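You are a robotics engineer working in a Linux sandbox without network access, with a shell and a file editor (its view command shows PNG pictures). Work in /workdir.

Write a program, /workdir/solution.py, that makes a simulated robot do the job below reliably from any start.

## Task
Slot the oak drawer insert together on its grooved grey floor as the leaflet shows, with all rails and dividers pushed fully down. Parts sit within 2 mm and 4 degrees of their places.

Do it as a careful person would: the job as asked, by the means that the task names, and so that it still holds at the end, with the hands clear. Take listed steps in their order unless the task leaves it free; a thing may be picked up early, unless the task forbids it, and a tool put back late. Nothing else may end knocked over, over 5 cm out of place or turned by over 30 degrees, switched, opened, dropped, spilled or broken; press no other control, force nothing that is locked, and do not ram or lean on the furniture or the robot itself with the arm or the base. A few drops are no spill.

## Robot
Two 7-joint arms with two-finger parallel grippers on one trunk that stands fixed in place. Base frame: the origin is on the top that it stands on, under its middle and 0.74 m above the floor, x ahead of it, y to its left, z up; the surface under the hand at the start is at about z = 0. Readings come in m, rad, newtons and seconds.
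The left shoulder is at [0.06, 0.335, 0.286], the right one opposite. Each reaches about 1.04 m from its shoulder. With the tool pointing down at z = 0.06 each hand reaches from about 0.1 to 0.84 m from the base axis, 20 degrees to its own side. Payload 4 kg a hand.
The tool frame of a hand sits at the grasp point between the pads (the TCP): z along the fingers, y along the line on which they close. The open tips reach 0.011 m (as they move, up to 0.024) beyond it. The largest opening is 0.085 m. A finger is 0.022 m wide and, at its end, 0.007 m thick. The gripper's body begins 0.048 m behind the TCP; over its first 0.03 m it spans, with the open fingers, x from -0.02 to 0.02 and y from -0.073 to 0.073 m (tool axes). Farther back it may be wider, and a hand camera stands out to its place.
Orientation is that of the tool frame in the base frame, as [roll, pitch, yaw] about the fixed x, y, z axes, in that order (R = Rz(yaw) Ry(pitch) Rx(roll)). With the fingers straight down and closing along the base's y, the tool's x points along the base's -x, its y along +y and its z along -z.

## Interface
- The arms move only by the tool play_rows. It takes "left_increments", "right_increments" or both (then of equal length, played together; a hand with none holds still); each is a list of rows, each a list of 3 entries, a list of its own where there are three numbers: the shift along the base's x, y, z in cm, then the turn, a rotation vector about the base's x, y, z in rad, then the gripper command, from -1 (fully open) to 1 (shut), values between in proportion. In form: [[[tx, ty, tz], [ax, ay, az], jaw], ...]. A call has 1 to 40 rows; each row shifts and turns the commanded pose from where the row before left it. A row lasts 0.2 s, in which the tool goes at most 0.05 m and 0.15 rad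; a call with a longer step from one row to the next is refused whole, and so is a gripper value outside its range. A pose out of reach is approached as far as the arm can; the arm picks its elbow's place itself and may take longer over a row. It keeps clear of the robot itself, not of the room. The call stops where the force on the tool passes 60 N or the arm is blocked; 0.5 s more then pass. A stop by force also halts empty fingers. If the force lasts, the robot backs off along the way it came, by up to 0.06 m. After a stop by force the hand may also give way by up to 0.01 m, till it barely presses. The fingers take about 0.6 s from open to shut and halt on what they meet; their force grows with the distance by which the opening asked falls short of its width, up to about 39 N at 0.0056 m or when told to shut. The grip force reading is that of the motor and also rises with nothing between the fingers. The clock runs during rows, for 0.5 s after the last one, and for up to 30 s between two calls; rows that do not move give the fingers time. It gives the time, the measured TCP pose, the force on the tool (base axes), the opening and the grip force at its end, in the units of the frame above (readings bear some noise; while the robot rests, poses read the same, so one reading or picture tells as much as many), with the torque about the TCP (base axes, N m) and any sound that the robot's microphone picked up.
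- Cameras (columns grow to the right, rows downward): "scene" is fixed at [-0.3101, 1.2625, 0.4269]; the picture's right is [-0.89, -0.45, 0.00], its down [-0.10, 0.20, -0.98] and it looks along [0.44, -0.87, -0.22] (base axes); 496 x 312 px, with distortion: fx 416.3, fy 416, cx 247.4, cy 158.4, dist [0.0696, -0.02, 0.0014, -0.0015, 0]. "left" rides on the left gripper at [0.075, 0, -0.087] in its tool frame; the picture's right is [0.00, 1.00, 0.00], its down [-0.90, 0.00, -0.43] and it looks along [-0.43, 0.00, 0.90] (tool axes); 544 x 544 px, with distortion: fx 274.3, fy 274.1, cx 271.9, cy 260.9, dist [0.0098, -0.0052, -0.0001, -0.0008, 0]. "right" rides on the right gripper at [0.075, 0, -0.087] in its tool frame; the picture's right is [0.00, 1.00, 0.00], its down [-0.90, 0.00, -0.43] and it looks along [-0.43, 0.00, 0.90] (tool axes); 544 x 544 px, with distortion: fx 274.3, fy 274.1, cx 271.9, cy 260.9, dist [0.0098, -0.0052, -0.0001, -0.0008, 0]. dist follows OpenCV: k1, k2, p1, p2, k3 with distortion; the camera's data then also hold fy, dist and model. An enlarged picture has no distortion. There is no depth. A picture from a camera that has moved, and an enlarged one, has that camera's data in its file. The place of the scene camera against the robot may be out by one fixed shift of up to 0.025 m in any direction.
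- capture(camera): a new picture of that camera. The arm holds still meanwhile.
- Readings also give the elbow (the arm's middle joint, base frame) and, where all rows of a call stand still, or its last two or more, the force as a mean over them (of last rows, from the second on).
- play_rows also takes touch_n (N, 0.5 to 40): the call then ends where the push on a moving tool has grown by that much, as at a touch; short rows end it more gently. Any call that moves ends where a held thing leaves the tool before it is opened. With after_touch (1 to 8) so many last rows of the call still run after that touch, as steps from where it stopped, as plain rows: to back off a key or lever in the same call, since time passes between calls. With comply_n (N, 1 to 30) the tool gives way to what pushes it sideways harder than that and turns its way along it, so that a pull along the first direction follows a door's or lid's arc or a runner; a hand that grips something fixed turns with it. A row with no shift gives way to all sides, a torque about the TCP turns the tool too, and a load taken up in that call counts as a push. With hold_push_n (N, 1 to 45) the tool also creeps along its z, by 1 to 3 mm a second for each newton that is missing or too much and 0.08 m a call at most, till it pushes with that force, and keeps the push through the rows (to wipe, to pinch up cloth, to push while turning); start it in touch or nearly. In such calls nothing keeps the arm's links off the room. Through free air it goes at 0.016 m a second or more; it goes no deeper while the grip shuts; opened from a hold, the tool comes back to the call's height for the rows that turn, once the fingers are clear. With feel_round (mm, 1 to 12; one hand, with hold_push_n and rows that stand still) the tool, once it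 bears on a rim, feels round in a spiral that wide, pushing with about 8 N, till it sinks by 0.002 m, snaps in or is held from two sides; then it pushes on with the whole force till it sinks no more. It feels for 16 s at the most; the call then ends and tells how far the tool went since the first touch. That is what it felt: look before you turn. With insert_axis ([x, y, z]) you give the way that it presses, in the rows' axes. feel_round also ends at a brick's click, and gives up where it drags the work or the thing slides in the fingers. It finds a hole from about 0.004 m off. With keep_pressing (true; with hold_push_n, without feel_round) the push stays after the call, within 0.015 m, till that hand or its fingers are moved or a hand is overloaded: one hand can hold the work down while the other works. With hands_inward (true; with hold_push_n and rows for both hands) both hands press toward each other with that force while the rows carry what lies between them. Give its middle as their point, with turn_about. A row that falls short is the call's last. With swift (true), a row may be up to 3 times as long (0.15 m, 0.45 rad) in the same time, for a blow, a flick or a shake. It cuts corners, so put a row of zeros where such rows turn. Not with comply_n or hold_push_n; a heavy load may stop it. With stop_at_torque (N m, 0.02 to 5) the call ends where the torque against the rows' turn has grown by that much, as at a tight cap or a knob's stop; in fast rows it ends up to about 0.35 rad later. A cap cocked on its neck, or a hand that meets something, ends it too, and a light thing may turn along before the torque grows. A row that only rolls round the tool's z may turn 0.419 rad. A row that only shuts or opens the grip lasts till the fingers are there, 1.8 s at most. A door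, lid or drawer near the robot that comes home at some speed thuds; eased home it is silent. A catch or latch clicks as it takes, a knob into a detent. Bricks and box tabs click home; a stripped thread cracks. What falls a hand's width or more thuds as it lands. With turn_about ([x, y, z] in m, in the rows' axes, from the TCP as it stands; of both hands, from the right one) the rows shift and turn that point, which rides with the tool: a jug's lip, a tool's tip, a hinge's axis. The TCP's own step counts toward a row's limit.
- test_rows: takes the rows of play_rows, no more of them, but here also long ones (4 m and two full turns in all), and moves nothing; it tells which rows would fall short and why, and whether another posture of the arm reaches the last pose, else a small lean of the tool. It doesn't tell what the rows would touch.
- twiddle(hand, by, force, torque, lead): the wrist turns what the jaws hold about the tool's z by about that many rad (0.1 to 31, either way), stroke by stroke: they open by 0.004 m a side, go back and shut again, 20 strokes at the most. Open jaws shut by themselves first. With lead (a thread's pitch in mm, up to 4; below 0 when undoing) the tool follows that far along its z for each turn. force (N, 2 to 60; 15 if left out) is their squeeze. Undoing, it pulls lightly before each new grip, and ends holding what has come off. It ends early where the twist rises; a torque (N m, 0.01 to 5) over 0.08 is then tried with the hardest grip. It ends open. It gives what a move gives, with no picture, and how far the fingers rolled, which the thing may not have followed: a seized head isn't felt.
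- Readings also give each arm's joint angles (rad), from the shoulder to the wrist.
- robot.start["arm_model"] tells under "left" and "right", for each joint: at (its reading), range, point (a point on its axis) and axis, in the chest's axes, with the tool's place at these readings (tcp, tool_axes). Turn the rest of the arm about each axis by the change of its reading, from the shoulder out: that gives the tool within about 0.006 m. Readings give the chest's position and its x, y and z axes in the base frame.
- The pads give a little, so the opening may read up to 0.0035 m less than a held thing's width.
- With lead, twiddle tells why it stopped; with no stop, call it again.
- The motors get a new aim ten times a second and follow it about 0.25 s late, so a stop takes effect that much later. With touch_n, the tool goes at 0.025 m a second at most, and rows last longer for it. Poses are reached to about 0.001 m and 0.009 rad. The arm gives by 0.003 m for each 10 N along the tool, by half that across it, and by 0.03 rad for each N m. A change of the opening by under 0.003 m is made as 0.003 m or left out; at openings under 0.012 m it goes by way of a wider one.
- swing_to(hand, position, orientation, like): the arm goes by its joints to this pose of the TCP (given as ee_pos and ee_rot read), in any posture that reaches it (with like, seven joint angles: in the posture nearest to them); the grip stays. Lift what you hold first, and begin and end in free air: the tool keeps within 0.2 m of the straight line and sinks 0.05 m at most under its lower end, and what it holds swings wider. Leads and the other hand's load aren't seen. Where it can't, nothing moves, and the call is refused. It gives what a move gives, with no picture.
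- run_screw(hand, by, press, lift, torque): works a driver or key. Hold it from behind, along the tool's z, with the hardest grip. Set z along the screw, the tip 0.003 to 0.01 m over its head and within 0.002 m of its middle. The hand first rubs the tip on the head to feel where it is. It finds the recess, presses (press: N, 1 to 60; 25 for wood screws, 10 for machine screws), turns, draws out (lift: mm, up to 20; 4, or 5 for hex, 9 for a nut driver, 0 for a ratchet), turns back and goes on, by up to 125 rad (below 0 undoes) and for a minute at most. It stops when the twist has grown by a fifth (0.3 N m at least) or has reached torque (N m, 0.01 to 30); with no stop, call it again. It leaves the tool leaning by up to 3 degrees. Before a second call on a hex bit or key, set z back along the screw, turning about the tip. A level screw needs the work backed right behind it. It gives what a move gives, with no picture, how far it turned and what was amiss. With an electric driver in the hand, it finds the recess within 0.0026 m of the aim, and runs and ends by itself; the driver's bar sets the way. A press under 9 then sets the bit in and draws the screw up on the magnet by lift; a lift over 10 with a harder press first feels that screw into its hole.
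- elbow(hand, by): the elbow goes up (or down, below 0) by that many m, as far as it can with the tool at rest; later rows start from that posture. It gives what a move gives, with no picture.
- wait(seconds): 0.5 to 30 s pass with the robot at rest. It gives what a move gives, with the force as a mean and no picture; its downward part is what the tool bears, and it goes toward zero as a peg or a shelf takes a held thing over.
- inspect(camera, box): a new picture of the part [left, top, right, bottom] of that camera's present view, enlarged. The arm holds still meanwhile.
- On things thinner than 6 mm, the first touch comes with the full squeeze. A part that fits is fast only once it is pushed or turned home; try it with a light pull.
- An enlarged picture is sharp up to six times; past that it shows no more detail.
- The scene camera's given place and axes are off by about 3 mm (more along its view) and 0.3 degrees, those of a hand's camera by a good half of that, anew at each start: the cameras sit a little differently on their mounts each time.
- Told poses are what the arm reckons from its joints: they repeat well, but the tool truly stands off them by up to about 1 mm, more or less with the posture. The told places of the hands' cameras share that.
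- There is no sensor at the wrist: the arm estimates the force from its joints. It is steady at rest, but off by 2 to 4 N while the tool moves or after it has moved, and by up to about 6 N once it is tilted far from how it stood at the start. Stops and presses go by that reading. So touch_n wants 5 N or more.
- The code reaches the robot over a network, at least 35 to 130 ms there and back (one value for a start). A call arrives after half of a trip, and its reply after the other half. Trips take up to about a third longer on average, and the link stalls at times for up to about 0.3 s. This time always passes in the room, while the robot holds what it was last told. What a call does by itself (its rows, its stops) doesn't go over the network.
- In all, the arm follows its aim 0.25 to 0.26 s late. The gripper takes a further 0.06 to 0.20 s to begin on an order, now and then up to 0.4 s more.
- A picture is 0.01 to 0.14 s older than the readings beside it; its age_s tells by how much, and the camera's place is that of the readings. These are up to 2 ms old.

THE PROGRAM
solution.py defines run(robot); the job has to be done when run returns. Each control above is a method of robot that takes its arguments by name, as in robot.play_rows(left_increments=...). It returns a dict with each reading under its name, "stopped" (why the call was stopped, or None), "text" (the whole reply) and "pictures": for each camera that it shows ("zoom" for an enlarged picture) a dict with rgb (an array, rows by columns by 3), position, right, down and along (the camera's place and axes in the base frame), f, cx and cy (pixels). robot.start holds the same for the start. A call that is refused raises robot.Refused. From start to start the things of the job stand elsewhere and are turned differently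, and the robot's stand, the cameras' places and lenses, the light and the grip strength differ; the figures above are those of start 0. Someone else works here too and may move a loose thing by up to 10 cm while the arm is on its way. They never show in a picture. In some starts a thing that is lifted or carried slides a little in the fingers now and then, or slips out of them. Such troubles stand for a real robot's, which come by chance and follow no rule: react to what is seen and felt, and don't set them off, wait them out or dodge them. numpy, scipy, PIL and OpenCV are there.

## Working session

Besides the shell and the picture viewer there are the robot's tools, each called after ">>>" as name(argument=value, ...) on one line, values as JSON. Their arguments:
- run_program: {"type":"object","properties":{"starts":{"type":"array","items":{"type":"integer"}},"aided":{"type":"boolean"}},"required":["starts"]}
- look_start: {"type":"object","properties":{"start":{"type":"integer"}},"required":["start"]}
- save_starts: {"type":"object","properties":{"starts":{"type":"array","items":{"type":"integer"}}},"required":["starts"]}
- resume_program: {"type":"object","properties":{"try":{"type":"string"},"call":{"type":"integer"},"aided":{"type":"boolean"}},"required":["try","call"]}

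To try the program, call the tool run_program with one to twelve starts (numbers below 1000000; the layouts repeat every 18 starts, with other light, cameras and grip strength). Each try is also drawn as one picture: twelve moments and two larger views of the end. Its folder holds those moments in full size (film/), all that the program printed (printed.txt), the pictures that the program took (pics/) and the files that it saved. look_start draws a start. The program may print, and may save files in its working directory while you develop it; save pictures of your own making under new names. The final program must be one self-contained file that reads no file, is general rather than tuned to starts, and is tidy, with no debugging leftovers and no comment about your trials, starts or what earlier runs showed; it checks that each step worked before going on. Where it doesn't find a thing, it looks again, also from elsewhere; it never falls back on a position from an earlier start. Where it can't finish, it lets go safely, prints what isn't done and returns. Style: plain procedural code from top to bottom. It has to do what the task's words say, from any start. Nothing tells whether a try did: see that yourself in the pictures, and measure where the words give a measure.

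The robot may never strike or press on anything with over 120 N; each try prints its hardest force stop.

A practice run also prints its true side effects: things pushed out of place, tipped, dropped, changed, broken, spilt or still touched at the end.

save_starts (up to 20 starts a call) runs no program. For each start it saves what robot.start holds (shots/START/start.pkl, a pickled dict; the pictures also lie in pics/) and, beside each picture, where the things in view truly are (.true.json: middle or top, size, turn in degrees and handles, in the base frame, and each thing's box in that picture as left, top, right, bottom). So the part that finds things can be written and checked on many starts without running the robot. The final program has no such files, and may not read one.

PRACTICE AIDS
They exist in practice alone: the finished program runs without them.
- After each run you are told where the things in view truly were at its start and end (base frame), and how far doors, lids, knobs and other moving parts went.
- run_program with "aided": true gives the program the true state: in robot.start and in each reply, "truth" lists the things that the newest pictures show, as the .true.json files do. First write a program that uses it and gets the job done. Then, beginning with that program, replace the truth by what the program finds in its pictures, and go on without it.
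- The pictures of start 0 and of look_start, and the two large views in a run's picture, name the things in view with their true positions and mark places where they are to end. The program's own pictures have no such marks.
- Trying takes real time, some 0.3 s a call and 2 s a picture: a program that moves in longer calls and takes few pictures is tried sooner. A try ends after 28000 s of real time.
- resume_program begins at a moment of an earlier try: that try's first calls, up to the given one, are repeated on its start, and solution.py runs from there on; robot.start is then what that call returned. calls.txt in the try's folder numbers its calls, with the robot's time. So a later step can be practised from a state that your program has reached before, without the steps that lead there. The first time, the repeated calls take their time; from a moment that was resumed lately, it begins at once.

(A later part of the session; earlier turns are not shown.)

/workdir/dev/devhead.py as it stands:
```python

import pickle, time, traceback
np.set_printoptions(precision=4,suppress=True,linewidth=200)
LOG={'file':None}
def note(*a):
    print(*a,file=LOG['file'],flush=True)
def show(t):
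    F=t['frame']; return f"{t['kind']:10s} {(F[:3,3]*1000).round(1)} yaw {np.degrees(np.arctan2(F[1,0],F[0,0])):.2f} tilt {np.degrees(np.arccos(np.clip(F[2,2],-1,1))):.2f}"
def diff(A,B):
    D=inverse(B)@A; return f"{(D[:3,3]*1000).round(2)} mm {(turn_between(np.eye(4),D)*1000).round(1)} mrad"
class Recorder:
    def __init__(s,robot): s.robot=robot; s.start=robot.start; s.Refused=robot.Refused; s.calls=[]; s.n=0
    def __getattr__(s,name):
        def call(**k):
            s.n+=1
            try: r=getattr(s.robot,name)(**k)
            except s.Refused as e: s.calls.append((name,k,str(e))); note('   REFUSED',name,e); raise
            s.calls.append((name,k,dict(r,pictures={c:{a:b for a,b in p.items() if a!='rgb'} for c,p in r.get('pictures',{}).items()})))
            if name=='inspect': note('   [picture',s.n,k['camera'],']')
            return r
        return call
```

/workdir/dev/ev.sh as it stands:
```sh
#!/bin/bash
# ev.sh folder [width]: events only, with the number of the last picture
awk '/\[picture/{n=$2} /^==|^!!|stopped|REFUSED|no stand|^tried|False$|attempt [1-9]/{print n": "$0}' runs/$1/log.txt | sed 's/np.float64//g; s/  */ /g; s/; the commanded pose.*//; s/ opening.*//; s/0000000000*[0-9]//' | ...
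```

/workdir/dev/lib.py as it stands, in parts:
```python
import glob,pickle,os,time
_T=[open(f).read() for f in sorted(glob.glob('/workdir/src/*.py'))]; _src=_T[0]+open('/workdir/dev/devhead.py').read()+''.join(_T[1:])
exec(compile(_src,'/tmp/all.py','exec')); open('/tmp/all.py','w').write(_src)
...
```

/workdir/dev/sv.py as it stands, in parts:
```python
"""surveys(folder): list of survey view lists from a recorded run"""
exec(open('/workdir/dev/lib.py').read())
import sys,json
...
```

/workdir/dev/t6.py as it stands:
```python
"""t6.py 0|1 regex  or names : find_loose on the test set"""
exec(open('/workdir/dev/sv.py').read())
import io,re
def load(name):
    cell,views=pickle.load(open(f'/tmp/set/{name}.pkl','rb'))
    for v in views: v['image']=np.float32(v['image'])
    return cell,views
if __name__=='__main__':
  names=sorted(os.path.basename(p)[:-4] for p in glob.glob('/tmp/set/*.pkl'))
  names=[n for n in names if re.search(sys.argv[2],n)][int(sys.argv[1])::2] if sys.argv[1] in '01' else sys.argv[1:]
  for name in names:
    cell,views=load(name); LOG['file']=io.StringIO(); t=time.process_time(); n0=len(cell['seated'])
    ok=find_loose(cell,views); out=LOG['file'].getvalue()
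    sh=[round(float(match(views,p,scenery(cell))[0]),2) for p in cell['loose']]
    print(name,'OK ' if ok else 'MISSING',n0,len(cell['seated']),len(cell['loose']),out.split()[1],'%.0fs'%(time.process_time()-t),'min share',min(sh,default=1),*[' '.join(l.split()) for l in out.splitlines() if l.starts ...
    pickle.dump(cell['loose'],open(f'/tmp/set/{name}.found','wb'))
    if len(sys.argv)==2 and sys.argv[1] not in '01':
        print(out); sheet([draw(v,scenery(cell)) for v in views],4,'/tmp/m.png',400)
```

```bash
cd /workdir && bash dev/ev.sh 014_start36 | sed -n 1,75p | cut -c1-130 | grep -v 'no stand' | tail -45; mkdir -p /tmp/old && sed "s#/workdir/src/#/tmp/src_018pre/#" dev/lib.py > /tmp/old/lib.py && sed "s#/workdir/dev/lib.py#/tmp/old/lib.py#" dev/sv.py > /tmp/old/sv.py && sed "s#/workdir/dev/sv.py#/tmp/old/sv.py#" dev/t6.py > /tmp/old/t6.py && (python3 /tmp/old/t6.py 0 '014_start36_10(37|64)' & python3 /tmp/old/t6.py 1 '014_start36_10(37|64)'; wait)
```

```text
430: == take left divider [ 114.4 -184.4 22.8] yaw -179.26 tilt 0.65 cost 0.0 at [0. 0. 0.0265] way [ 0. 0. -1.] depth 0.02
440: == INJECTED DROP divider [360. 91.5 119.9] yaw 49.22 tilt 0.25
440: !! TROUBLE injected drop
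468: tried 90 [('d', 0.9, 0.75), ('d', 0.84, 0.63), ('d', 0.88, 0.6)]
494: tried 205 [('d', 0.9, 1.53), ('d', 0.85, 1.26), ('d', 0.88, 1.11)]
500: == take left divider [ 220.7 -299. 31.7] yaw 139.70 tilt 0.26 cost 0.0 at [0. 0. 0.0265] way [ 0. 0. -1.] depth 0.02
510: == slot left ('divider', -70, 60) 0.02 0.026
538: attempt 1 height 3.4
547: attempt 2 height 3.5
556: attempt 3 height 3.4
565: attempt 4 height 3.6
574: attempt 5 height 3.6
584: attempt 6 height 3.6
594: attempt 7 height 2.6
594: !! TROUBLE a divider does not go in
594: == aside left divider [ 150. -120. 22.5] yaw 90.00 tilt 0.00 0.42
594: stopped stopped in row 3 (left hand): the force on the tool changed by as much as was asked
637: tried 116 [('d', 0.9, 0.83), ('d', 0.9, 0.76), ('d', 0.87, 0.55)]
663: tried 226 [('d', 0.9, 1.66), ('d', 0.9, 1.59), ('d', 0.87, 1.17)]
669: == take left divider [ 78.1 -86.5 22.5] yaw 65.92 tilt 0.23 cost 0.33 at [-0.0059 0. 0.0285] way [ 0.2474 0. -0.9689] depth 0
679: == slot left ('divider', -70, 60) 0.02 0.026
679: stopped stopped (left hand): the held thing left the tool
679: !! TROUBLE a divider slipped out of the fingers
707: tried 113 [('d', 0.87, 0.94), ('d', 0.9, 0.9), ('d', 0.9, 0.78)]
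734: tried 213 [('d', 0.89, 1.87), ('d', 0.87, 1.75), ('d', 0.9, 1.6)]
740: == take right divider [149.9 42.9 22.8] yaw 86.29 tilt 179.58 cost 3.05 at [ 0. 0. -0.0265] way [0. 0. 1.] depth 0.02
752: == meeting [ 0.3995 -0.2164 0.1585] [0.0001 0.9975 0.0706]
755: == take left divider [ 400.5 -189.6 160.8] yaw 0.15 tilt 85.82 cost 0.07 at [0. 0. 0.0265] way [ 0. 0. -1.] depth 0.02
760: == slot left ('divider', -70, 60) 0.01 0.026
795: == take left divider [ 172.1 -121.1 6.2] yaw 81.99 tilt 89.30 cost 3.24 at [ 0. 0.0173 -0.007 ] way [ 0. -1. 0.] depth 0.0095
807: == meeting [ 0.3993 -0.1719 0.1675] [-0.0001 -0.6987 -0.7154]
809: == take right divider [ 400.1 -190.2 159.5] yaw -0.32 tilt 46.14 cost 0.0 at [0. 0. 0.0265] way [ 0. 0. -1.] depth 0.02
814: == slot right ('divider', -70, -60) 0.0 0.026
857: == take left divider [ 241.7 -404.5 6. ] yaw -46.69 tilt 90.51 cost 4.62 at [0. 0.0146 0.005 ] way [ 0. -0.8776 0.4794] depth
870: == meeting [ 0.3141 -0.3049 0.1595] [ 0.8768 -0.4797 0.0342]
874: == take right divider [ 329.6 -299.7 159.2] yaw 88.12 tilt 85.78 cost 0.16 at [0. 0. 0.0265] way [ 0. 0. -1.] depth 0.02
879: == slot right ('divider', -20, 0) 0.0 0.026
898: attempt 1 height 56.7
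906: attempt 2 height 54.8
915: attempt 3 height 55.5
924: !! TROUBLE the floor has been moved
924: == aside right divider [150. 80. 22.5] yaw -90.00 tilt 0.00 0.19
924: stopped stopped in row 3 (right hand): the force on the tool changed by as much as was asked
955: tried 79 [('d', 0.86, 0.82), ('d', 0.76, 0.38)]
961: == unseat ['divider [317.4 79.8 39. ] yaw -126.88 tilt 74.16']
014_start36_1037 MISSING 9 2 7 181 64s min share 0.77 fallen divider [311.5 70.7 -12. ] yaw -128.93 tilt 110.68 6 0 0 0.0 True
014_start36_1064 MISSING 9 2 7 193 67s min share 0.78 fallen divider [319.6 86.3 -5.8] yaw 41.55 tilt 76.25 6 0 0 0.0 True
```

>>> run_program(starts=[54,55,56,57,58,59,60,61,62,63,64,65])

```text
start 54: the program ran to its end; ended at 932 s after 548 calls; force stops 0; side effects: none; picture: runs/018_start54/film.png
truly, at the start (base frame, m): grooved insert floor middle [0.344, 0.068, 0.006], turned -91.0 degrees; cross rail middle [0.42, -0.19, 0.034], turned 0.0 degrees; cross rail middle [0.42, -0.24, 0.034], turned 0.0 degrees; cross rail middle [0.42, -0.29, 0.034], turned 0.0 degrees; long rail middle [0.392, 0.478, 0.032], turned -1.0 degrees; long rail middle [0.39, 0.428, 0.032], turned -1.0 degrees; long rail middle [0.389, 0.378, 0.032], turned -1.0 degrees; long rail middle [0.388, 0.328, 0.032], turned -1.0 degrees; short dark divider middle [0.077, -0.086, 0.023], turned -114.0 degrees; short dark divider middle [0.114, -0.184, 0.023], turned -179.0 degrees; short dark divider middle [0.22, -0.299, 0.032], turned 140.0 degrees; short dark divider middle [0.241, -0.404, 0.006], turned 133.0 degrees; small carcass door middle [0.729, -0.111, 0.191], turned to 0.0 degrees (shut 0.0, open 100.0); drawer insert leaflet middle [0.575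, 0.065, 0.133], turned -90.0 degrees; cross rail board middle [0.375, -0.265, 0.009], turned -90.0 degrees; long rail board middle [0.39, 0.403, 0.009], turned -91.0 degrees
truly, at the end (base frame, m): grooved insert floor middle [0.344, 0.068, 0.006], turned -91.0 degrees; cross rail middle [0.344, 0.033, 0.033], turned 179.0 degrees; cross rail middle [0.347, 0.193, 0.033], turned 179.0 degrees; cross rail middle [0.342, -0.057, 0.033], turned 179.0 degrees; long rail middle [0.375, 0.068, 0.035], turned -91.0 degrees; long rail middle [0.254, 0.07, 0.035], turned -91.0 degrees; long rail middle [0.315, 0.068, 0.035], turned -91.0 degrees; long rail middle [0.435, 0.066, 0.035], turned -91.0 degrees; short dark divider middle [0.345, 0.088, 0.035], turned -1.0 degrees; short dark divider middle [0.286, 0.139, 0.035], turned 179.0 degrees; short dark divider middle [0.406, 0.137, 0.035], turned -1.0 degrees; short dark divider middle [0.282, -0.011, 0.035], turned -1.0 degrees; long rail board middle [0.39, 0.403, 0.009], turned -91.0 degrees
truly, parts that move: small carcass door turns from 0 (shut) to 100 (open) degrees: 0 at the start, 0 to 0 on the way, 0 at the end; front right foot turns from 0 (shut) to 720 (open) degrees: -0 at the start, -0 to -0 on the way, -0 at the end; front left foot turns from 0 (shut) to 720 (open) degrees: -0 at the start, -0 to -0 on the way, -0 at the end; front left foot stem slides from 0 (shut) to 10 (open) mm: -0 at the start, -0 to -0 on the way, -0 at the end; right carcass side slides from 0 (shut) to 4 (open) mm: 3 at the start, 3 to 3 on the way, 3 at the end
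Trouble: a cross rail slipped out of the fingers.
Trouble: a long rail slipped out of the fingers.
All rails and dividers are slotted in.

start 55: the program ran to its end; ended at 698 s after 473 calls; force stops 0; side effects: none; picture: runs/018_start55/film.png
truly, at the start (base frame, m): grooved insert floor middle [0.293, 0.058, 0.006], turned -152.0 degrees; cross rail middle [0.472, -0.216, 0.034], turned 5.0 degrees; cross rail middle [0.477, -0.266, 0.034], turned 5.0 degrees; cross rail middle [0.481, -0.316, 0.034], turned 5.0 degrees; long rail middle [0.438, 0.522, 0.023], turned 0.0 degrees; long rail middle [0.493, 0.449, 0.032], turned -6.0 degrees; long rail middle [0.425, 0.37, 0.032], turned 0.0 degrees; long rail middle [0.425, 0.32, 0.032], turned 0.0 degrees; short dark divider middle [0.11, -0.171, 0.023], turned 24.0 degrees; short dark divider middle [0.309, -0.106, 0.023], turned 177.0 degrees; short dark divider middle [0.458, -0.147, 0.023], turned 173.0 degrees; short dark divider middle [0.481, -0.384, 0.032], turned -65.0 degrees; cross rail board middle [0.434, -0.295, 0.009], turned -85.0 degrees; small carcass door middle [0.779, -0.111, 0.191], turned to 0.0 degrees (shut 0.0, open 100.0); drawer insert leaflet middle [0.637, 0.06, 0.133], turned -90.0 degrees; long rail board middle [0.425, 0.395, 0.009], turned -90.0 degrees
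truly, at the end (base frame, m): grooved insert floor middle [0.293, 0.058, 0.006], turned -152.0 degrees; cross rail middle [0.403, 0.117, 0.033], turned -62.0 degrees; cross rail middle [0.262, 0.041, 0.033], turned 118.0 degrees; cross rail middle [0.183, -0.001, 0.033], turned 118.0 degrees; long rail middle [0.279, 0.084, 0.035], turned -152.0 degrees; long rail middle [0.307, 0.031, 0.035], turned -152.0 degrees; long rail middle [0.336, -0.021, 0.035], turned -152.0 degrees; long rail middle [0.25, 0.137, 0.035], turned -152.0 degrees; short dark divider middle [0.383, 0.038, 0.035], turned -62.0 degrees; short dark divider middle [0.194, 0.073, 0.035], turned 118.0 degrees; short dark divider middle [0.326, 0.144, 0.035], turned -61.0 degrees; short dark divider middle [0.31, 0.067, 0.035], turned -62.0 degrees; long rail board middle [0.425, 0.395, 0.009], turned -90.0 degrees
truly, parts that move: small carcass door turns from 0 (shut) to 100 (open) degrees: 0 at the start, 0 to 0 on the way, 0 at the end; front right foot stem slides from 0 (shut) to 10 (open) mm: -0 at the start, -0 to -0 on the way, -0 at the end; front right foot turns from 0 (shut) to 720 (open) degrees: -0 at the start, -0 to -0 on the way, -0 at the end
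All rails and dividers are slotted in.

start 56: the program ran to its end; ended at 724 s after 489 calls; force stops 0; side effects: none; picture: runs/018_start56/film.png
truly, at the start (base frame, m): grooved insert floor middle [0.328, 0.167, 0.006], turned -10.0 degrees; cross rail middle [0.46, -0.144, 0.034], turned -1.0 degrees; cross rail middle [0.459, -0.194, 0.034], turned -1.0 degrees; cross rail middle [0.458, -0.244, 0.034], turned -1.0 degrees; long rail middle [0.392, 0.603, 0.011], turned 167.0 degrees; long rail middle [0.366, 0.488, 0.032], turned -5.0 degrees; long rail middle [0.365, 0.33, 0.023], turned 180.0 degrees; long rail middle [0.357, 0.389, 0.032], turned -5.0 degrees; short dark divider middle [0.23, -0.011, 0.023], turned 150.0 degrees; short dark divider middle [0.298, -0.192, 0.032], turned -1.0 degrees; short dark divider middle [0.502, -0.284, 0.032], turned -18.0 degrees; short dark divider middle [0.446, -0.355, 0.006], turned 37.0 degrees; cross rail board middle [0.414, -0.218, 0.009], turned -91.0 degrees; drawer insert leaflet middle [0.625, 0.115, 0.133], turned -90.0 degrees; long rail board middle [0.364, 0.463, 0.009], turned -95.0 degrees; small carcass door middle [0.779, -0.061, 0.191], turned to 0.0 degrees (shut 0.0, open 100.0)
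truly, at the end (base frame, m): grooved insert floor middle [0.328, 0.167, 0.006], turned -10.0 degrees; cross rail middle [0.451, 0.146, 0.033], turned 80.0 degrees; cross rail middle [0.363, 0.161, 0.033], turned 80.0 degrees; cross rail middle [0.205, 0.188, 0.033], turned 80.0 degrees; long rail middle [0.343, 0.256, 0.035], turned -10.0 degrees; long rail middle [0.323, 0.137, 0.035], turned -10.0 degrees; long rail middle [0.313, 0.078, 0.035], turned -10.0 degrees; long rail middle [0.333, 0.197, 0.035], turned -10.0 degrees; short dark divider middle [0.269, 0.238, 0.035], turned -100.0 degrees; short dark divider middle [0.397, 0.094, 0.035], turned -99.0 degrees; short dark divider middle [0.249, 0.12, 0.035], turned 81.0 degrees; short dark divider middle [0.308, 0.171, 0.035], turned -100.0 degrees; long rail board middle [0.364, 0.463, 0.009], turned -95.0 degrees
truly, parts that move: small carcass door turns from 0 (shut) to 100 (open) degrees: 0 at the start, 0 to 0 on the way, 0 at the end; front left foot stem slides from 0 (shut) to 10 (open) mm: -0 at the start, -0 to -0 on the way, -0 at the end; front left foot turns from 0 (shut) to 720 (open) degrees: -0 at the start, -0 to -0 on the way, -0 at the end; front right foot stem slides from 0 (shut) to 10 (open) mm: -0 at the start, -0 to -0 on the way, -0 at the end; front right foot turns from 0 (shut) to 720 (open) degrees: -0 at the start, -0 to -0 on the way, -0 at the end
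All rails and dividers are slotted in.

start 57: the program ran to its end; ended at 751 s after 545 calls; force stops 0; side effects: none; picture: runs/018_start57/film.png
truly, at the start (base frame, m): grooved insert floor middle [0.385, 0.121, 0.006], turned -90.0 degrees; cross rail middle [0.437, -0.171, 0.034], turned 5.0 degrees; cross rail middle [0.441, -0.221, 0.034], turned 5.0 degrees; cross rail middle [0.445, -0.271, 0.034], turned 5.0 degrees; long rail middle [0.425, 0.52, 0.032], turned 0.0 degrees; long rail middle [0.425, 0.47, 0.032], turned 0.0 degrees; long rail middle [0.425, 0.42, 0.032], turned 0.0 degrees; long rail middle [0.348, 0.347, 0.032], turned -5.0 degrees; short dark divider middle [0.199, 0.016, 0.023], turned -58.0 degrees; short dark divider middle [0.209, -0.084, 0.023], turned 44.0 degrees; short dark divider middle [0.245, -0.275, 0.032], turned -169.0 degrees; short dark divider middle [0.454, -0.342, 0.032], turned 82.0 degrees; drawer insert leaflet middle [0.631, 0.098, 0.133], turned -91.0 degrees; cross rail board middle [0.399, -0.249, 0.009], turned -85.0 degrees; long rail board middle [0.425, 0.445, 0.009], turned -90.0 degrees; small carcass door middle [0.779, -0.061, 0.191], turned to 0.0 degrees (shut 0.0, open 100.0)
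truly, at the end (base frame, m): grooved insert floor middle [0.378, 0.119, 0.006], turned -91.0 degrees; cross rail middle [0.377, -0.006, 0.033], turned -1.0 degrees; cross rail middle [0.379, 0.244, 0.033], turned 179.0 degrees; cross rail middle [0.378, 0.084, 0.033], turned 179.0 degrees; long rail middle [0.408, 0.119, 0.035], turned -91.0 degrees; long rail middle [0.348, 0.119, 0.035], turned -90.0 degrees; long rail middle [0.468, 0.118, 0.035], turned -91.0 degrees; long rail middle [0.288, 0.12, 0.035], turned -91.0 degrees; short dark divider middle [0.318, 0.04, 0.035], turned 179.0 degrees; short dark divider middle [0.378, 0.139, 0.035], turned -1.0 degrees; short dark divider middle [0.439, 0.188, 0.035], turned 179.0 degrees; short dark divider middle [0.319, 0.19, 0.035], turned -1.0 degrees; long rail board middle [0.425, 0.445, 0.009], turned -90.0 degrees
truly, parts that move: small carcass door turns from 0 (shut) to 100 (open) degrees: 0 at the start, 0 to 0 on the way, 0 at the end; left carcass side slides from 0 (shut) to 4 (open) mm: -0 at the start, -0 to -0 on the way, -0 at the end
All rails and dividers are slotted in.

start 58: the program ran to its end; ended at 759 s after 485 calls; force stops 0; side effects: none; picture: runs/018_start58/film.png
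truly, at the start (base frame, m): grooved insert floor middle [0.351, 0.12, 0.006], turned -92.0 degrees; cross rail middle [0.465, -0.176, 0.034], turned 1.0 degrees; cross rail middle [0.466, -0.226, 0.034], turned 1.0 degrees; cross rail middle [0.467, -0.276, 0.034], turned 1.0 degrees; long rail middle [0.449, 0.571, 0.023], turned 4.0 degrees; long rail middle [0.473, 0.511, 0.032], turned 164.0 degrees; long rail middle [0.425, 0.42, 0.032], turned 0.0 degrees; long rail middle [0.425, 0.37, 0.032], turned 0.0 degrees; short dark divider middle [0.182, -0.017, 0.023], turned -95.0 degrees; short dark divider middle [0.28, -0.059, 0.023], turned -5.0 degrees; short dark divider middle [0.378, -0.314, 0.032], turned -162.0 degrees; short dark divider middle [0.234, -0.325, 0.006], turned 72.0 degrees; cross rail board middle [0.421, -0.252, 0.009], turned -89.0 degrees; drawer insert leaflet middle [0.628, 0.088, 0.133], turned -92.0 degrees; small carcass door middle [0.779, -0.061, 0.191], turned to 0.0 degrees (shut 0.0, open 100.0); long rail board middle [0.425, 0.445, 0.009], turned -90.0 degrees
truly, at the end (base frame, m): grooved insert floor middle [0.35, 0.12, 0.006], turned -93.0 degrees; cross rail middle [0.343, -0.005, 0.033], turned -3.0 degrees; cross rail middle [0.355, 0.244, 0.033], turned -3.0 degrees; cross rail middle [0.347, 0.085, 0.033], turned 177.0 degrees; long rail middle [0.319, 0.121, 0.035], turned -93.0 degrees; long rail middle [0.379, 0.118, 0.035], turned -93.0 degrees; long rail middle [0.439, 0.116, 0.035], turned -93.0 degrees; long rail middle [0.259, 0.124, 0.035], turned -93.0 degrees; short dark divider middle [0.412, 0.187, 0.035], turned 177.0 degrees; short dark divider middle [0.285, 0.042, 0.035], turned -2.0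 degrees; short dark divider middle [0.292, 0.192, 0.035], turned -2.0 degrees; short dark divider middle [0.35, 0.139, 0.035], turned 177.0 degrees; long rail board middle [0.425, 0.445, 0.009], turned -90.0 degrees
truly, parts that move: small carcass door turns from 0 (shut) to 100 (open) degrees: 0 at the start, 0 to 0 on the way, 0 at the end; front right foot stem slides from 0 (shut) to 10 (open) mm: -0 at the start, -0 to -0 on the way, -0 at the end; front right foot turns from 0 (shut) to 720 (open) degrees: -0 at the start, -0 to -0 on the way, -0 at the end
All rails and dividers are slotted in.

start 59: the program ran to its end; ended at 1556 s after 832 calls; force stops 0; side effects: none; picture: runs/018_start59/film.png
truly, at the start (base frame, m): grooved insert floor middle [0.284, 0.11, 0.006], turned 98.0 degrees; cross rail middle [0.42, -0.19, 0.034], turned 0.0 degrees; cross rail middle [0.42, -0.24, 0.034], turned 0.0 degrees; cross rail middle [0.42, -0.29, 0.034], turned 0.0 degrees; long rail middle [0.321, 0.478, 0.032], turned 3.0 degrees; long rail middle [0.324, 0.428, 0.032], turned 3.0 degrees; long rail middle [0.326, 0.378, 0.032], turned 3.0 degrees; long rail middle [0.328, 0.328, 0.032], turned 3.0 degrees; short dark divider middle [0.178, -0.246, 0.006], turned 134.0 degrees; short dark divider middle [0.135, -0.135, 0.023], turned -147.0 degrees; short dark divider middle [0.498, -0.346, 0.032], turned 139.0 degrees; short dark divider middle [0.372, -0.357, 0.032], turned 15.0 degrees; cross rail board middle [0.375, -0.265, 0.009], turned -90.0 degrees; small carcass door middle [0.729, -0.111, 0.191], turned to 0.0 degrees (shut 0.0, open 100.0); drawer insert leaflet middle [0.575, 0.065, 0.133], turned -90.0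 degrees; long rail board middle [0.325, 0.403, 0.009], turned -87.0 degrees
truly, at the end (base frame, m): grooved insert floor middle [0.291, 0.112, 0.006], turned 97.0 degrees; cross rail middle [0.307, -0.011, 0.033], turned -173.0 degrees; cross rail middle [0.287, 0.147, 0.033], turned 7.0 degrees; cross rail middle [0.276, 0.237, 0.033], turned -173.0 degrees; long rail middle [0.262, 0.109, 0.035], turned 97.0 degrees; long rail middle [0.381, 0.124, 0.035], turned 97.0 degrees; long rail middle [0.202, 0.101, 0.035], turned 97.0 degrees; long rail middle [0.321, 0.116, 0.035], turned 97.0 degrees; short dark divider middle [0.342, 0.2, 0.035], turned -172.0 degrees; short dark divider middle [0.36, 0.051, 0.035], turned 7.0 degrees; short dark divider middle [0.241, 0.035, 0.035], turned -173.0 degrees; short dark divider middle [0.294, 0.093, 0.035], turned -173.0 degrees; long rail board middle [0.325, 0.403, 0.009], turned -87.0 degrees
truly, parts that move: small carcass door turns from 0 (shut) to 100 (open) degrees: 0 at the start, 0 to 0 on the way, 0 at the end; left carcass side slides from 0 (shut) to 4 (open) mm: -0 at the start, -0 to -0 on the way, -0 at the end; front left foot stem slides from 0 (shut) to 10 (open) mm: -0 at the start, -0 to -0 on the way, -0 at the end
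Trouble: a long rail slipped out of the fingers.
Trouble: a divider slipped out of the fingers.
Trouble: a divider slipped out of the fingers.
Trouble: a divider does not go in.
All rails and dividers are slotted in.

start 60: the program ran to its end; ended at 692 s after 470 calls; force stops 0; side effects: none; picture: runs/018_start60/film.png
truly, at the start (base frame, m): grooved insert floor middle [0.288, 0.094, 0.006], turned 140.0 degrees; cross rail middle [0.505, -0.146, 0.034], turned -1.0 degrees; cross rail middle [0.504, -0.196, 0.034], turned -1.0 degrees; cross rail middle [0.504, -0.246, 0.034], turned -1.0 degrees; long rail middle [0.402, 0.527, 0.032], turned 2.0 degrees; long rail middle [0.404, 0.477, 0.032], turned 2.0 degrees; long rail middle [0.405, 0.427, 0.032], turned 2.0 degrees; long rail middle [0.407, 0.378, 0.032], turned 2.0 degrees; short dark divider middle [0.21, -0.126, 0.023], turned 164.0 degrees; short dark divider middle [0.271, -0.202, 0.023], turned 82.0 degrees; short dark divider middle [0.511, -0.303, 0.032], turned 81.0 degrees; short dark divider middle [0.418, -0.323, 0.032], turned -71.0 degrees; drawer insert leaflet middle [0.625, 0.115, 0.133], turned -90.0 degrees; long rail board middle [0.405, 0.452, 0.009], turned -88.0 degrees; cross rail board middle [0.459, -0.22, 0.009], turned -91.0 degrees; small carcass door middle [0.779, -0.061, 0.191], turned to 0.0 degrees (shut 0.0, open 100.0)
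truly, at the end (base frame, m): grooved insert floor middle [0.288, 0.094, 0.006], turned 140.0 degrees; cross rail middle [0.384, 0.014, 0.033], turned -130.0 degrees; cross rail middle [0.262, 0.117, 0.033], turned 50.0 degrees; cross rail middle [0.193, 0.176, 0.033], turned 50.0 degrees; long rail middle [0.269, 0.071, 0.035], turned 140.0 degrees; long rail middle [0.308, 0.118, 0.035], turned 140.0 degrees; long rail middle [0.23, 0.026, 0.035], turned 140.0 degrees; long rail middle [0.347, 0.164, 0.035], turned 140.0 degrees; short dark divider middle [0.266, 0.193, 0.035], turned -130.0 degrees; short dark divider middle [0.381, 0.095, 0.035], turned 50.0 degrees; short dark divider middle [0.303, 0.003, 0.035], turned -130.0 degrees; short dark divider middle [0.303, 0.081, 0.035], turned 50.0 degrees; long rail board middle [0.405, 0.452, 0.009], turned -88.0 degrees
truly, parts that move: small carcass door turns from 0 (shut) to 100 (open) degrees: 0 at the start, 0 to 0 on the way, 0 at the end; left carcass side slides from 0 (shut) to 4 (open) mm: -0 at the start, -0 to -0 on the way, -0 at the end
All rails and dividers are slotted in.

start 61: the program ran to its end; ended at 752 s after 492 calls; force stops 0; side effects: none; picture: runs/018_start61/film.png
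truly, at the start (base frame, m): grooved insert floor middle [0.325, 0.063, 0.006], turned -93.0 degrees; cross rail middle [0.464, -0.229, 0.034], turned -6.0 degrees; cross rail middle [0.459, -0.278, 0.034], turned -6.0 degrees; cross rail middle [0.454, -0.328, 0.034], turned -6.0 degrees; long rail middle [0.296, 0.542, 0.015], turned 161.0 degrees; long rail middle [0.348, 0.429, 0.032], turned 2.0 degrees; long rail middle [0.349, 0.379, 0.032], turned 2.0 degrees; long rail middle [0.351, 0.329, 0.032], turned 2.0 degrees; short dark divider middle [0.115, -0.048, 0.023], turned -153.0 degrees; short dark divider middle [0.248, -0.374, 0.032], turned -108.0 degrees; short dark divider middle [0.427, -0.387, 0.032], turned -106.0 degrees; small carcass door middle [0.729, -0.111, 0.191], turned to 0.0 degrees (shut 0.0, open 100.0); cross rail board middle [0.411, -0.299, 0.009], turned -96.0 degrees; drawer insert leaflet middle [0.575, 0.065, 0.133], turned -90.0 degrees; front right foot stem middle [0.79, -0.26, 0.402], slid to -0.0 (shut 0.0, open 0.01); front right foot middle [0.79, -0.26, 0.422], turned to -0.0 degrees (shut 0.0, open 720.0)
truly, at the end (base frame, m): grooved insert floor middle [0.326, 0.063, 0.006], turned -93.0 degrees; cross rail middle [0.325, 0.029, 0.033], turned 177.0 degrees; cross rail middle [0.333, 0.188, 0.033], turned 177.0 degrees; cross rail middle [0.321, -0.061, 0.033], turned -3.0 degrees; long rail middle [0.237, 0.068, 0.035], turned -93.0 degrees; long rail middle [0.357, 0.062, 0.035], turned -93.0 degrees; long rail middle [0.297, 0.065, 0.035], turned -93.0 degrees; long rail middle [0.417, 0.059, 0.035], turned -93.0 degrees; short dark divider middle [0.39, 0.13, 0.035], turned -3.0 degrees; short dark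 divider middle [0.263, -0.014, 0.035], turned 177.0 degrees; short dark divider middle [0.328, 0.084, 0.035], turned 177.0 degrees; short dark divider middle [0.27, 0.136, 0.035], turned 177.0 degrees; long rail board middle [0.348, 0.404, 0.009], turned -88.0 degrees
truly, parts that move: small carcass door turns from 0 (shut) to 100 (open) degrees: 0 at the start, 0 to 0 on the way, 0 at the end; front right foot stem slides from 0 (shut) to 10 (open) mm: -0 at the start, -0 to -0 on the way, -0 at the end; front right foot turns from 0 (shut) to 720 (open) degrees: -0 at the start, -0 to -0 on the way, -0 at the end; front left foot stem slides from 0 (shut) to 10 (open) mm: -0 at the start, -0 to -0 on the way, -0 at the end; front left foot turns from 0 (shut) to 720 (open) degrees: -0 at the start, -0 to -0 on the way, -0 at the end; right carcass side slides from 0 (shut) to 4 (open) mm: 3 at the start, 3 to 3 on the way, 3 at the end
All rails and dividers are slotted in.

start 62: the program ran to its end; ended at 940 s after 564 calls; force stops 0; side effects: none; picture: runs/018_start62/film.png
truly, at the start (base frame, m): grooved insert floor middle [0.385, 0.015, 0.006], turned -89.0 degrees; cross rail middle [0.518, -0.279, 0.034], turned -10.0 degrees; cross rail middle [0.51, -0.328, 0.034], turned -10.0 degrees; cross rail middle [0.501, -0.378, 0.034], turned -10.0 degrees; long rail middle [0.323, 0.496, 0.012], turned -156.0 degrees; long rail middle [0.409, 0.377, 0.032], turned 1.0 degrees; long rail middle [0.41, 0.327, 0.032], turned 1.0 degrees; long rail middle [0.3, 0.219, 0.023], turned 169.0 degrees; short dark divider middle [0.282, -0.165, 0.023], turned 160.0 degrees; short dark divider middle [0.317, -0.3, 0.032],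 turned 45.0 degrees; short dark divider middle [0.574, -0.419, 0.032], turned 174.0 degrees; short dark divider middle [0.483, -0.442, 0.032], turned 76.0 degrees; drawer insert leaflet middle [0.625, 0.015, 0.133], turned -90.0 degrees; cross rail board middle [0.461, -0.345, 0.009], turned -100.0 degrees; small carcass door middle [0.779, -0.161, 0.191], turned to 0.0 degrees (shut 0.0, open 100.0); long rail board middle [0.41, 0.352, 0.009], turned -89.0 degrees
truly, at the end (base frame, m): grooved insert floor middle [0.385, 0.015, 0.006], turned -89.0 degrees; cross rail middle [0.387, -0.109, 0.033], turned -179.0 degrees; cross rail middle [0.383, 0.141, 0.033], turned 1.0 degrees; cross rail middle [0.385, -0.019, 0.033], turned -179.0 degrees; long rail middle [0.475, 0.018, 0.035], turned -89.0 degrees; long rail middle [0.415, 0.016, 0.035], turned -89.0 degrees; long rail middle [0.294, 0.014, 0.035], turned -89.0 degrees; long rail middle [0.355, 0.015, 0.035], turned -89.0 degrees; short dark divider middle [0.326, -0.065, 0.035], turned 1.0 degrees; short dark divider middle [0.384, 0.036, 0.035], turned -179.0 degrees; short dark divider middle [0.323, 0.085, 0.035], turned 1.0 degrees; short dark divider middle [0.444, 0.087, 0.035], turned -179.0 degrees
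truly, parts that move: small carcass door turns from 0 (shut) to 100 (open) degrees: 0 at the start, 0 to 0 on the way, 0 at the end; right carcass side slides from 0 (shut) to 4 (open) mm: 3 at the start, 3 to 3 on the way, 3 at the end; front left foot turns from 0 (shut) to 720 (open) degrees: -0 at the start, -0 to -0 on the way, -0 at the end; left carcass side slides from 0 (shut) to 4 (open) mm: -0 at the start, -0 to -0 on the way, -0 at the end
Trouble: a divider is not where it was.
All rails and dividers are slotted in.

start 63: the program ran to its end; ended at 685 s after 471 calls; force stops 0; side effects: none; picture: runs/018_start63/film.png
truly, at the start (base frame, m): grooved insert floor middle [0.275, 0.067, 0.006], turned 13.0 degrees; cross rail middle [0.47, -0.19, 0.034], turned 0.0 degrees; cross rail middle [0.47, -0.24, 0.034], turned 0.0 degrees; cross rail middle [0.47, -0.29, 0.034], turned 0.0 degrees; long rail middle [0.405, 0.478, 0.032], turned 2.0 degrees; long rail middle [0.407, 0.429, 0.032], turned 2.0 degrees; long rail middle [0.409, 0.379, 0.032], turned 2.0 degrees; long rail middle [0.411, 0.329, 0.032], turned 2.0 degrees; short dark divider middle [0.116, -0.145, 0.023], turned -131.0 degrees; short dark divider middle [0.268, -0.115, 0.023], turned 163.0 degrees; short dark divider middle [0.349, -0.391, 0.023], turned -162.0 degrees; short dark divider middle [0.245, -0.348, 0.027], turned 27.0 degrees; cross rail board middle [0.425, -0.265, 0.009], turned -90.0 degrees; drawer insert leaflet middle [0.625, 0.065, 0.133], turned -90.0 degrees; long rail board middle [0.408, 0.404, 0.009], turned -88.0 degrees; small carcass door middle [0.779, -0.111, 0.191], turned to 0.0 degrees (shut 0.0, open 100.0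)
truly, at the end (base frame, m): grooved insert floor middle [0.275, 0.066, 0.006], turned 13.0 degrees; cross rail middle [0.309, 0.073, 0.033], turned 103.0 degrees; cross rail middle [0.397, 0.094, 0.033], turned 103.0 degrees; cross rail middle [0.153, 0.036, 0.033], turned -77.0 degrees; long rail middle [0.282, 0.036, 0.035], turned 13.0 degrees; long rail middle [0.268, 0.095, 0.035], turned 13.0 degrees; long rail middle [0.296, -0.022, 0.035], turned 13.0 degrees; long rail middle [0.254, 0.153, 0.035], turned 13.0 degrees; short dark divider middle [0.255, 0.061, 0.035], turned 103.0 degrees; short dark divider middle [0.221, -0.01, 0.035], turned -77.0 degrees; short dark divider middle [0.193, 0.108, 0.035], turned -77.0 degrees; short dark divider middle [0.367, 0.025, 0.035], turned -76.0 degrees; long rail board middle [0.408, 0.404, 0.009], turned -88.0 degrees
truly, parts that move: small carcass door turns from 0 (shut) to 100 (open) degrees: 0 at the start, 0 to 0 on the way, 0 at the end
All rails and dividers are slotted in.

start 64: the program ran to its end; ended at 1100 s after 664 calls; force stops 0; side effects: none; picture: runs/018_start64/film.png
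truly, at the start (base frame, m): grooved insert floor middle [0.274, 0.025, 0.006], turned -35.0 degrees; cross rail middle [0.47, -0.24, 0.034], turned 0.0 degrees; cross rail middle [0.47, -0.29, 0.034], turned 0.0 degrees; cross rail middle [0.47, -0.34, 0.034], turned 0.0 degrees; long rail middle [0.425, 0.42, 0.032], turned 0.0 degrees; long rail middle [0.425, 0.37, 0.032], turned 0.0 degrees; long rail middle [0.425, 0.32, 0.032], turned 0.0 degrees; long rail middle [0.474, 0.345, 0.032], turned -180.0 degrees; short dark divider middle [0.291, -0.194, 0.023], turned 176.0 degrees; short dark divider middle [0.171, -0.139, 0.023], turned 122.0 degrees; short dark divider middle [0.384, -0.444, 0.027], turned 110.0 degrees; short dark divider middle [0.527, -0.377, 0.032], turned -179.0 degrees; drawer insert leaflet middle [0.625, 0.015, 0.133], turned -90.0 degrees; cross rail board middle [0.425, -0.315, 0.009], turned -90.0 degrees; long rail board middle [0.425, 0.345, 0.009], turned -90.0 degrees; small carcass door middle [0.779, -0.161, 0.191], turned to 0.0 degrees (shut 0.0, open 100.0)
truly, at the end (base frame, m): grooved insert floor middle [0.275, 0.025, 0.006], turned -35.0 degrees; cross rail middle [0.304, 0.005, 0.033], turned 55.0 degrees; cross rail middle [0.377, -0.047, 0.033], turned 55.0 degrees; cross rail middle [0.173, 0.097, 0.033], turned 55.0 degrees; long rail middle [0.258, 0.0, 0.035], turned -35.0 degrees; long rail middle [0.223, -0.049, 0.035], turned -35.0 degrees; long rail middle [0.327, 0.099, 0.035], turned -35.0 degrees; long rail middle [0.293, 0.05, 0.035], turned -35.0 degrees; short dark divider middle [0.305, -0.07, 0.035], turned 55.0 degrees; short dark divider middle [0.183, 0.017, 0.035], turned -125.0 degrees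; short dark divider middle [0.258, 0.036, 0.035], turned 55.0 degrees; short dark divider middle [0.252, 0.115, 0.035], turned -125.0 degrees
truly, parts that move: small carcass door turns from 0 (shut) to 100 (open) degrees: 0 at the start, 0 to 0 on the way, 0 at the end
Trouble: a divider slipped out of the fingers.
Trouble: a divider slipped out of the fingers.
Trouble: a divider has slid too far in the fingers.
Trouble: a divider was not set down flat.
All rails and dividers are slotted in.

start 65: the program ran to its end; ended at 742 s after 493 calls; force stops 0; side effects: none; picture: runs/018_start65/film.png
truly, at the start (base frame, m): grooved insert floor middle [0.335, 0.065, 0.006], turned -89.0 degrees; cross rail middle [0.407, -0.215, 0.034], turned 6.0 degrees; cross rail middle [0.413, -0.265, 0.034], turned 6.0 degrees; cross rail middle [0.418, -0.315, 0.034], turned 6.0 degrees; long rail middle [0.464, 0.55, 0.012], turned -17.0 degrees; long rail middle [0.393, 0.428, 0.032], turned 2.0 degrees; long rail middle [0.394, 0.378, 0.032], turned 2.0 degrees; long rail middle [0.316, 0.299, 0.032], turned 168.0 degrees; short dark divider middle [0.269, -0.118, 0.023], turned 152.0 degrees; short dark divider middle [0.143, -0.038, 0.023], turned -100.0 degrees; short dark divider middle [0.372, -0.379, 0.032], turned 83.0 degrees; short dark divider middle [0.221, -0.375, 0.032], turned 35.0 degrees; drawer insert leaflet middle [0.575, 0.065, 0.133], turned -90.0 degrees; small carcass door middle [0.729, -0.111, 0.191], turned to 0.0 degrees (shut 0.0, open 100.0); front right foot middle [0.79, -0.26, 0.422], turned to -0.0 degrees (shut 0.0, open 720.0); cross rail board middle [0.37, -0.294, 0.009], turned -84.0 degrees
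truly, at the end (base frame, m): grooved insert floor middle [0.335, 0.065, 0.006], turned -89.0 degrees; cross rail middle [0.338, -0.061, 0.033], turned -179.0 degrees; cross rail middle [0.334, 0.189, 0.033], turned -179.0 degrees; cross rail middle [0.336, 0.029, 0.033], turned 1.0 degrees; long rail middle [0.245, 0.063, 0.035], turned -89.0 degrees; long rail middle [0.366, 0.065, 0.035], turned -89.0 degrees; long rail middle [0.425, 0.066, 0.035], turned -89.0 degrees; long rail middle [0.306, 0.064, 0.035], turned -89.0 degrees; short dark divider middle [0.336, 0.085, 0.035], turned -179.0 degrees; short dark divider middle [0.395, 0.136, 0.035], turned 1.0 degrees; short dark divider middle [0.274, 0.133, 0.035], turned 1.0 degrees; short dark divider middle [0.276, -0.016, 0.035], turned 1.0 degrees; long rail board middle [0.393, 0.403, 0.009], turned -88.0 degrees
truly, parts that move: small carcass door turns from 0 (shut) to 100 (open) degrees: 0 at the start, 0 to 0 on the way, 0 at the end; front right foot turns from 0 (shut) to 720 (open) degrees: -0 at the start, -0 to -0 on the way, -0 at the end; front left foot turns from 0 (shut) to 720 (open) degrees: -0 at the start, -0 to -0 on the way, -0 at the end; right carcass side slides from 0 (shut) to 4 (open) mm: 3 at the start, 3 to 3 on the way, 3 at the end; shop vacuum switch turns from -7 (shut) to 7 (open) degrees: -7 at the start, -7 to -7 on the way, -7 at the end
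All rails and dividers are slotted in.
```

```bash
cd /workdir; cp -r src /tmp/src_018; ls runs/018_start59; ls runs/018_start59/film | head -20; cat runs/018_start59/printed.txt; bash dev/ev.sh 018_start59 140
```

```text
calls.pkl
calls.txt
film
film.png
log.txt
pics
printed.txt
solution.py
00_0s.png
01_43s.png
02_116s.png
03_172s.png
04_244s.png
05_353s.png
06_553s.png
07_757s.png
08_990s.png
09_1164s.png
10_1362s.png
11_1556s.png
Trouble: a long rail slipped out of the fingers.
Trouble: a divider slipped out of the fingers.
Trouble: a divider slipped out of the fingers.
Trouble: a divider does not go in.
All rails and dividers are slotted in.
28: tried 43 [('l', 0.81, 2.36), ('l', 0.85, 2.13), ('l', 0.79, 2.05), ('l', 0.85, 1.97), ('c', 0.85, 1.45), ('c', 0.88, 1.32), ('c', 0.85, 
28: == take left cross rail [ 420. -190.6 33.3] yaw -0.03 tilt 0.10 cost 0.0 at [0. 0. 0.0285] way [ 0. 0. -1.] depth 0.02
39: == slot left ('cross rail', -125, 0) 0.0 0.026
53: == take right cross rail [ 420. -240.8 33.2] yaw -0.02 tilt 0.28 cost 0.03 at [0. 0. 0.0285] way [ 0. 0. -1.] depth 0.02
67: == slot right ('cross rail', 35, 0) 0.0 0.026
82: == take right cross rail [ 420.1 -290.7 33.3] yaw 179.95 tilt 0.04 cost 0.05 at [0. 0. 0.0285] way [ 0. 0. -1.] depth 0.02
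94: == slot right ('cross rail', 125, 0) 0.03 0.026
116: REFUSED swing_to it found no way there; nothing moved
119: == take right long rail [328.5 328.2 31.8] yaw 2.71 tilt 0.43 cost 0.37 at [0.0011 0. 0.0285] way [ 0.2474 0. -0.9689] depth 0.02
130: == slot right ('long rail', 0, -30) 0.1 0.026
159: == take left long rail [321.5 477.9 32.1] yaw 2.71 tilt 0.41 cost 0.55 at [0.007 0. 0.0265] way [ 0. 0. -1.] depth 0.02
173: == slot left ('long rail', 0, 30) 0.3 0.026
209: == take left long rail [323.8 428. 32.1] yaw 2.72 tilt 0.25 cost 0.4 at [0.007 0. 0.0265] way [ 0. 0. -1.] depth 0.02
219: == slot left ('long rail', 0, -90) 0.07 0.026
247: attempt 1 height 2.7 [0.0028 0.0023]
264: attempt 2 height 0.3 [0.0007 0.0024]
264: == take left long rail [326.2 378. 32. ] yaw 2.70 tilt 0.18 cost 1.09 at [0.007 0. 0.0265] way [ 0. 0. -1.] depth 0.02
271: stopped stopped in row 5 (left hand): the held thing left the tool
271: !! TROUBLE a long rail slipped out of the fingers
308: tried 1 [('l', 0.84, 2.32), ('d', 0.9, 1.02), ('d', 0.86, 0.91), ('d', 0.87, 0.59), ('d', 0.83, 0.33)]
314: == take right long rail [326.8 377.4 31.6] yaw 2.92 tilt 0.19 cost 1.92 at [-0.0045 0. 0.0368] way [ 0.4794 0. -0.8776] depth 0.012
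314: REFUSED swing_to it found no way there; nothing moved
327: == slot right ('long rail', 0, 90) 0.37 0.026
363: == take left divider [ 135.4 -135.3 22.9] yaw 32.72 tilt 0.23 cost 0.0 at [0. 0. 0.0265] way [ 0. 0. -1.] depth 0.02
376: == slot left ('divider', -70, -60) 0.01 0.026
404: == take right divider [ 498.1 -346.6 32. ] yaw 137.93 tilt 0.64 cost 0.0 at [0. 0. 0.0265] way [ 0. 0. -1.] depth 0.02
418: == slot right ('divider', -70, 60) 0.01 0.026
454: == take right divider [ 372.5 -357.4 32.6] yaw -164.44 tilt 0.65 cost 0.22 at [0. 0. 0.0265] way [ 0. 0. -1.] depth 0.02
464: == slot right ('divider', -20, 0) 0.02 0.026
492: == take left divider [ 178.2 -246.4 6.5] yaw -45.81 tilt 91.33 cost 4.31 at [0. 0.0134 0.0084] way [ 0. -0.9689 0.2474] depth 0.0095
507: == meeting [ 0.3999 -0.2955 0.1754] [ 0.0006 -0.852 -0.5235]
507: stopped stopped (left hand): the held thing left the tool
507: !! TROUBLE a divider slipped out of the fingers
541: tried 1 [('d', 0.87, 0.64)]
547: == take right divider [ 188.2 -340.5 10.9] yaw 57.05 tilt 85.69 cost 5.39 at [0. 0.0146 0.019 ] way [ 0. -0.8776 -0.4794] depth 0.0095
558: == aside right divider [ 150. -120. 6.] yaw 180.00 tilt 90.00 0.41
558: stopped stopped in row 3 (right hand): the force on the tool changed by as much as was asked
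558: == take left divider [ 149.8 -119.9 7. ] yaw 179.83 tilt 90.11 cost 3.24 at [ 0. 0.0173 -0.007 ] way [ 0. -1. 0.] depth 0.0095
576: == meeting [ 0.3995 -0.1716 0.1673] [-0. -0.6951 -0.7189]
578: == take right divider [ 399.7 -190.5 160.2] yaw -0.20 tilt 46.18 cost 0.17 at [0. 0. 0.0265] way [ 0. 0. -1.] depth 0.02
583: == slot right ('divider', 80, -60) 0.16 0.026
583: stopped stopped (right hand): the held thing left the tool
583: !! TROUBLE a divider slipped out of the fingers
622: tried 1 [('d', 0.82, 0.65)]
628: == take left divider [ 309.1 -175.4 15.2] yaw 55.65 tilt 88.93 cost 3.53 at [0. 0.0111 0.012 ] way [ 0. -1. 0.] depth 0.0095
638: == meeting [ 0.3888 -0.2009 0.1615] [ 1. -0.0042 0.0003]
641: == take right divider [ 400. -190.9 159.9] yaw 90.92 tilt 86.02 cost 0.37 at [0. 0. 0.0265] way [ 0. 0. -1.] depth 0.02
646: == slot right ('divider', 80, -60) 0.09 0.026
672: attempt 1 height 32.3 [0.0327 0.0073]
681: attempt 2 height 32.9 [0.033 0.0084]
690: attempt 3 height 3.4 [0.0039 0.0021]
709: attempt 4 height 3.4 [0.0035 0.0033]
719: attempt 5 height 3.5 [0.0036 0.0022]
729: attempt 6 height 3.0 [0.0033 0.0106]
739: == line up again [-8.58 0.24 0.37] mm [ 2.1 6.4 12.1] mrad
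741: !! TROUBLE a divider does not go in
741: == aside right divider [390. -80. 22.5] yaw 0.00 tilt 0.00 0.43
741: stopped stopped in row 3 (right hand): the force on the tool changed by as much as was asked
779: tried 0 [('d', 0.84, 0.85)]
785: == take left divider [390.6 -80.2 22.5] yaw 0.27 tilt 0.07 cost 0.35 at [0. 0. 0.0265] way [ 0. 0. -1.] depth 0.02
795: == slot left ('divider', 80, -60) 0.28 0.026
```

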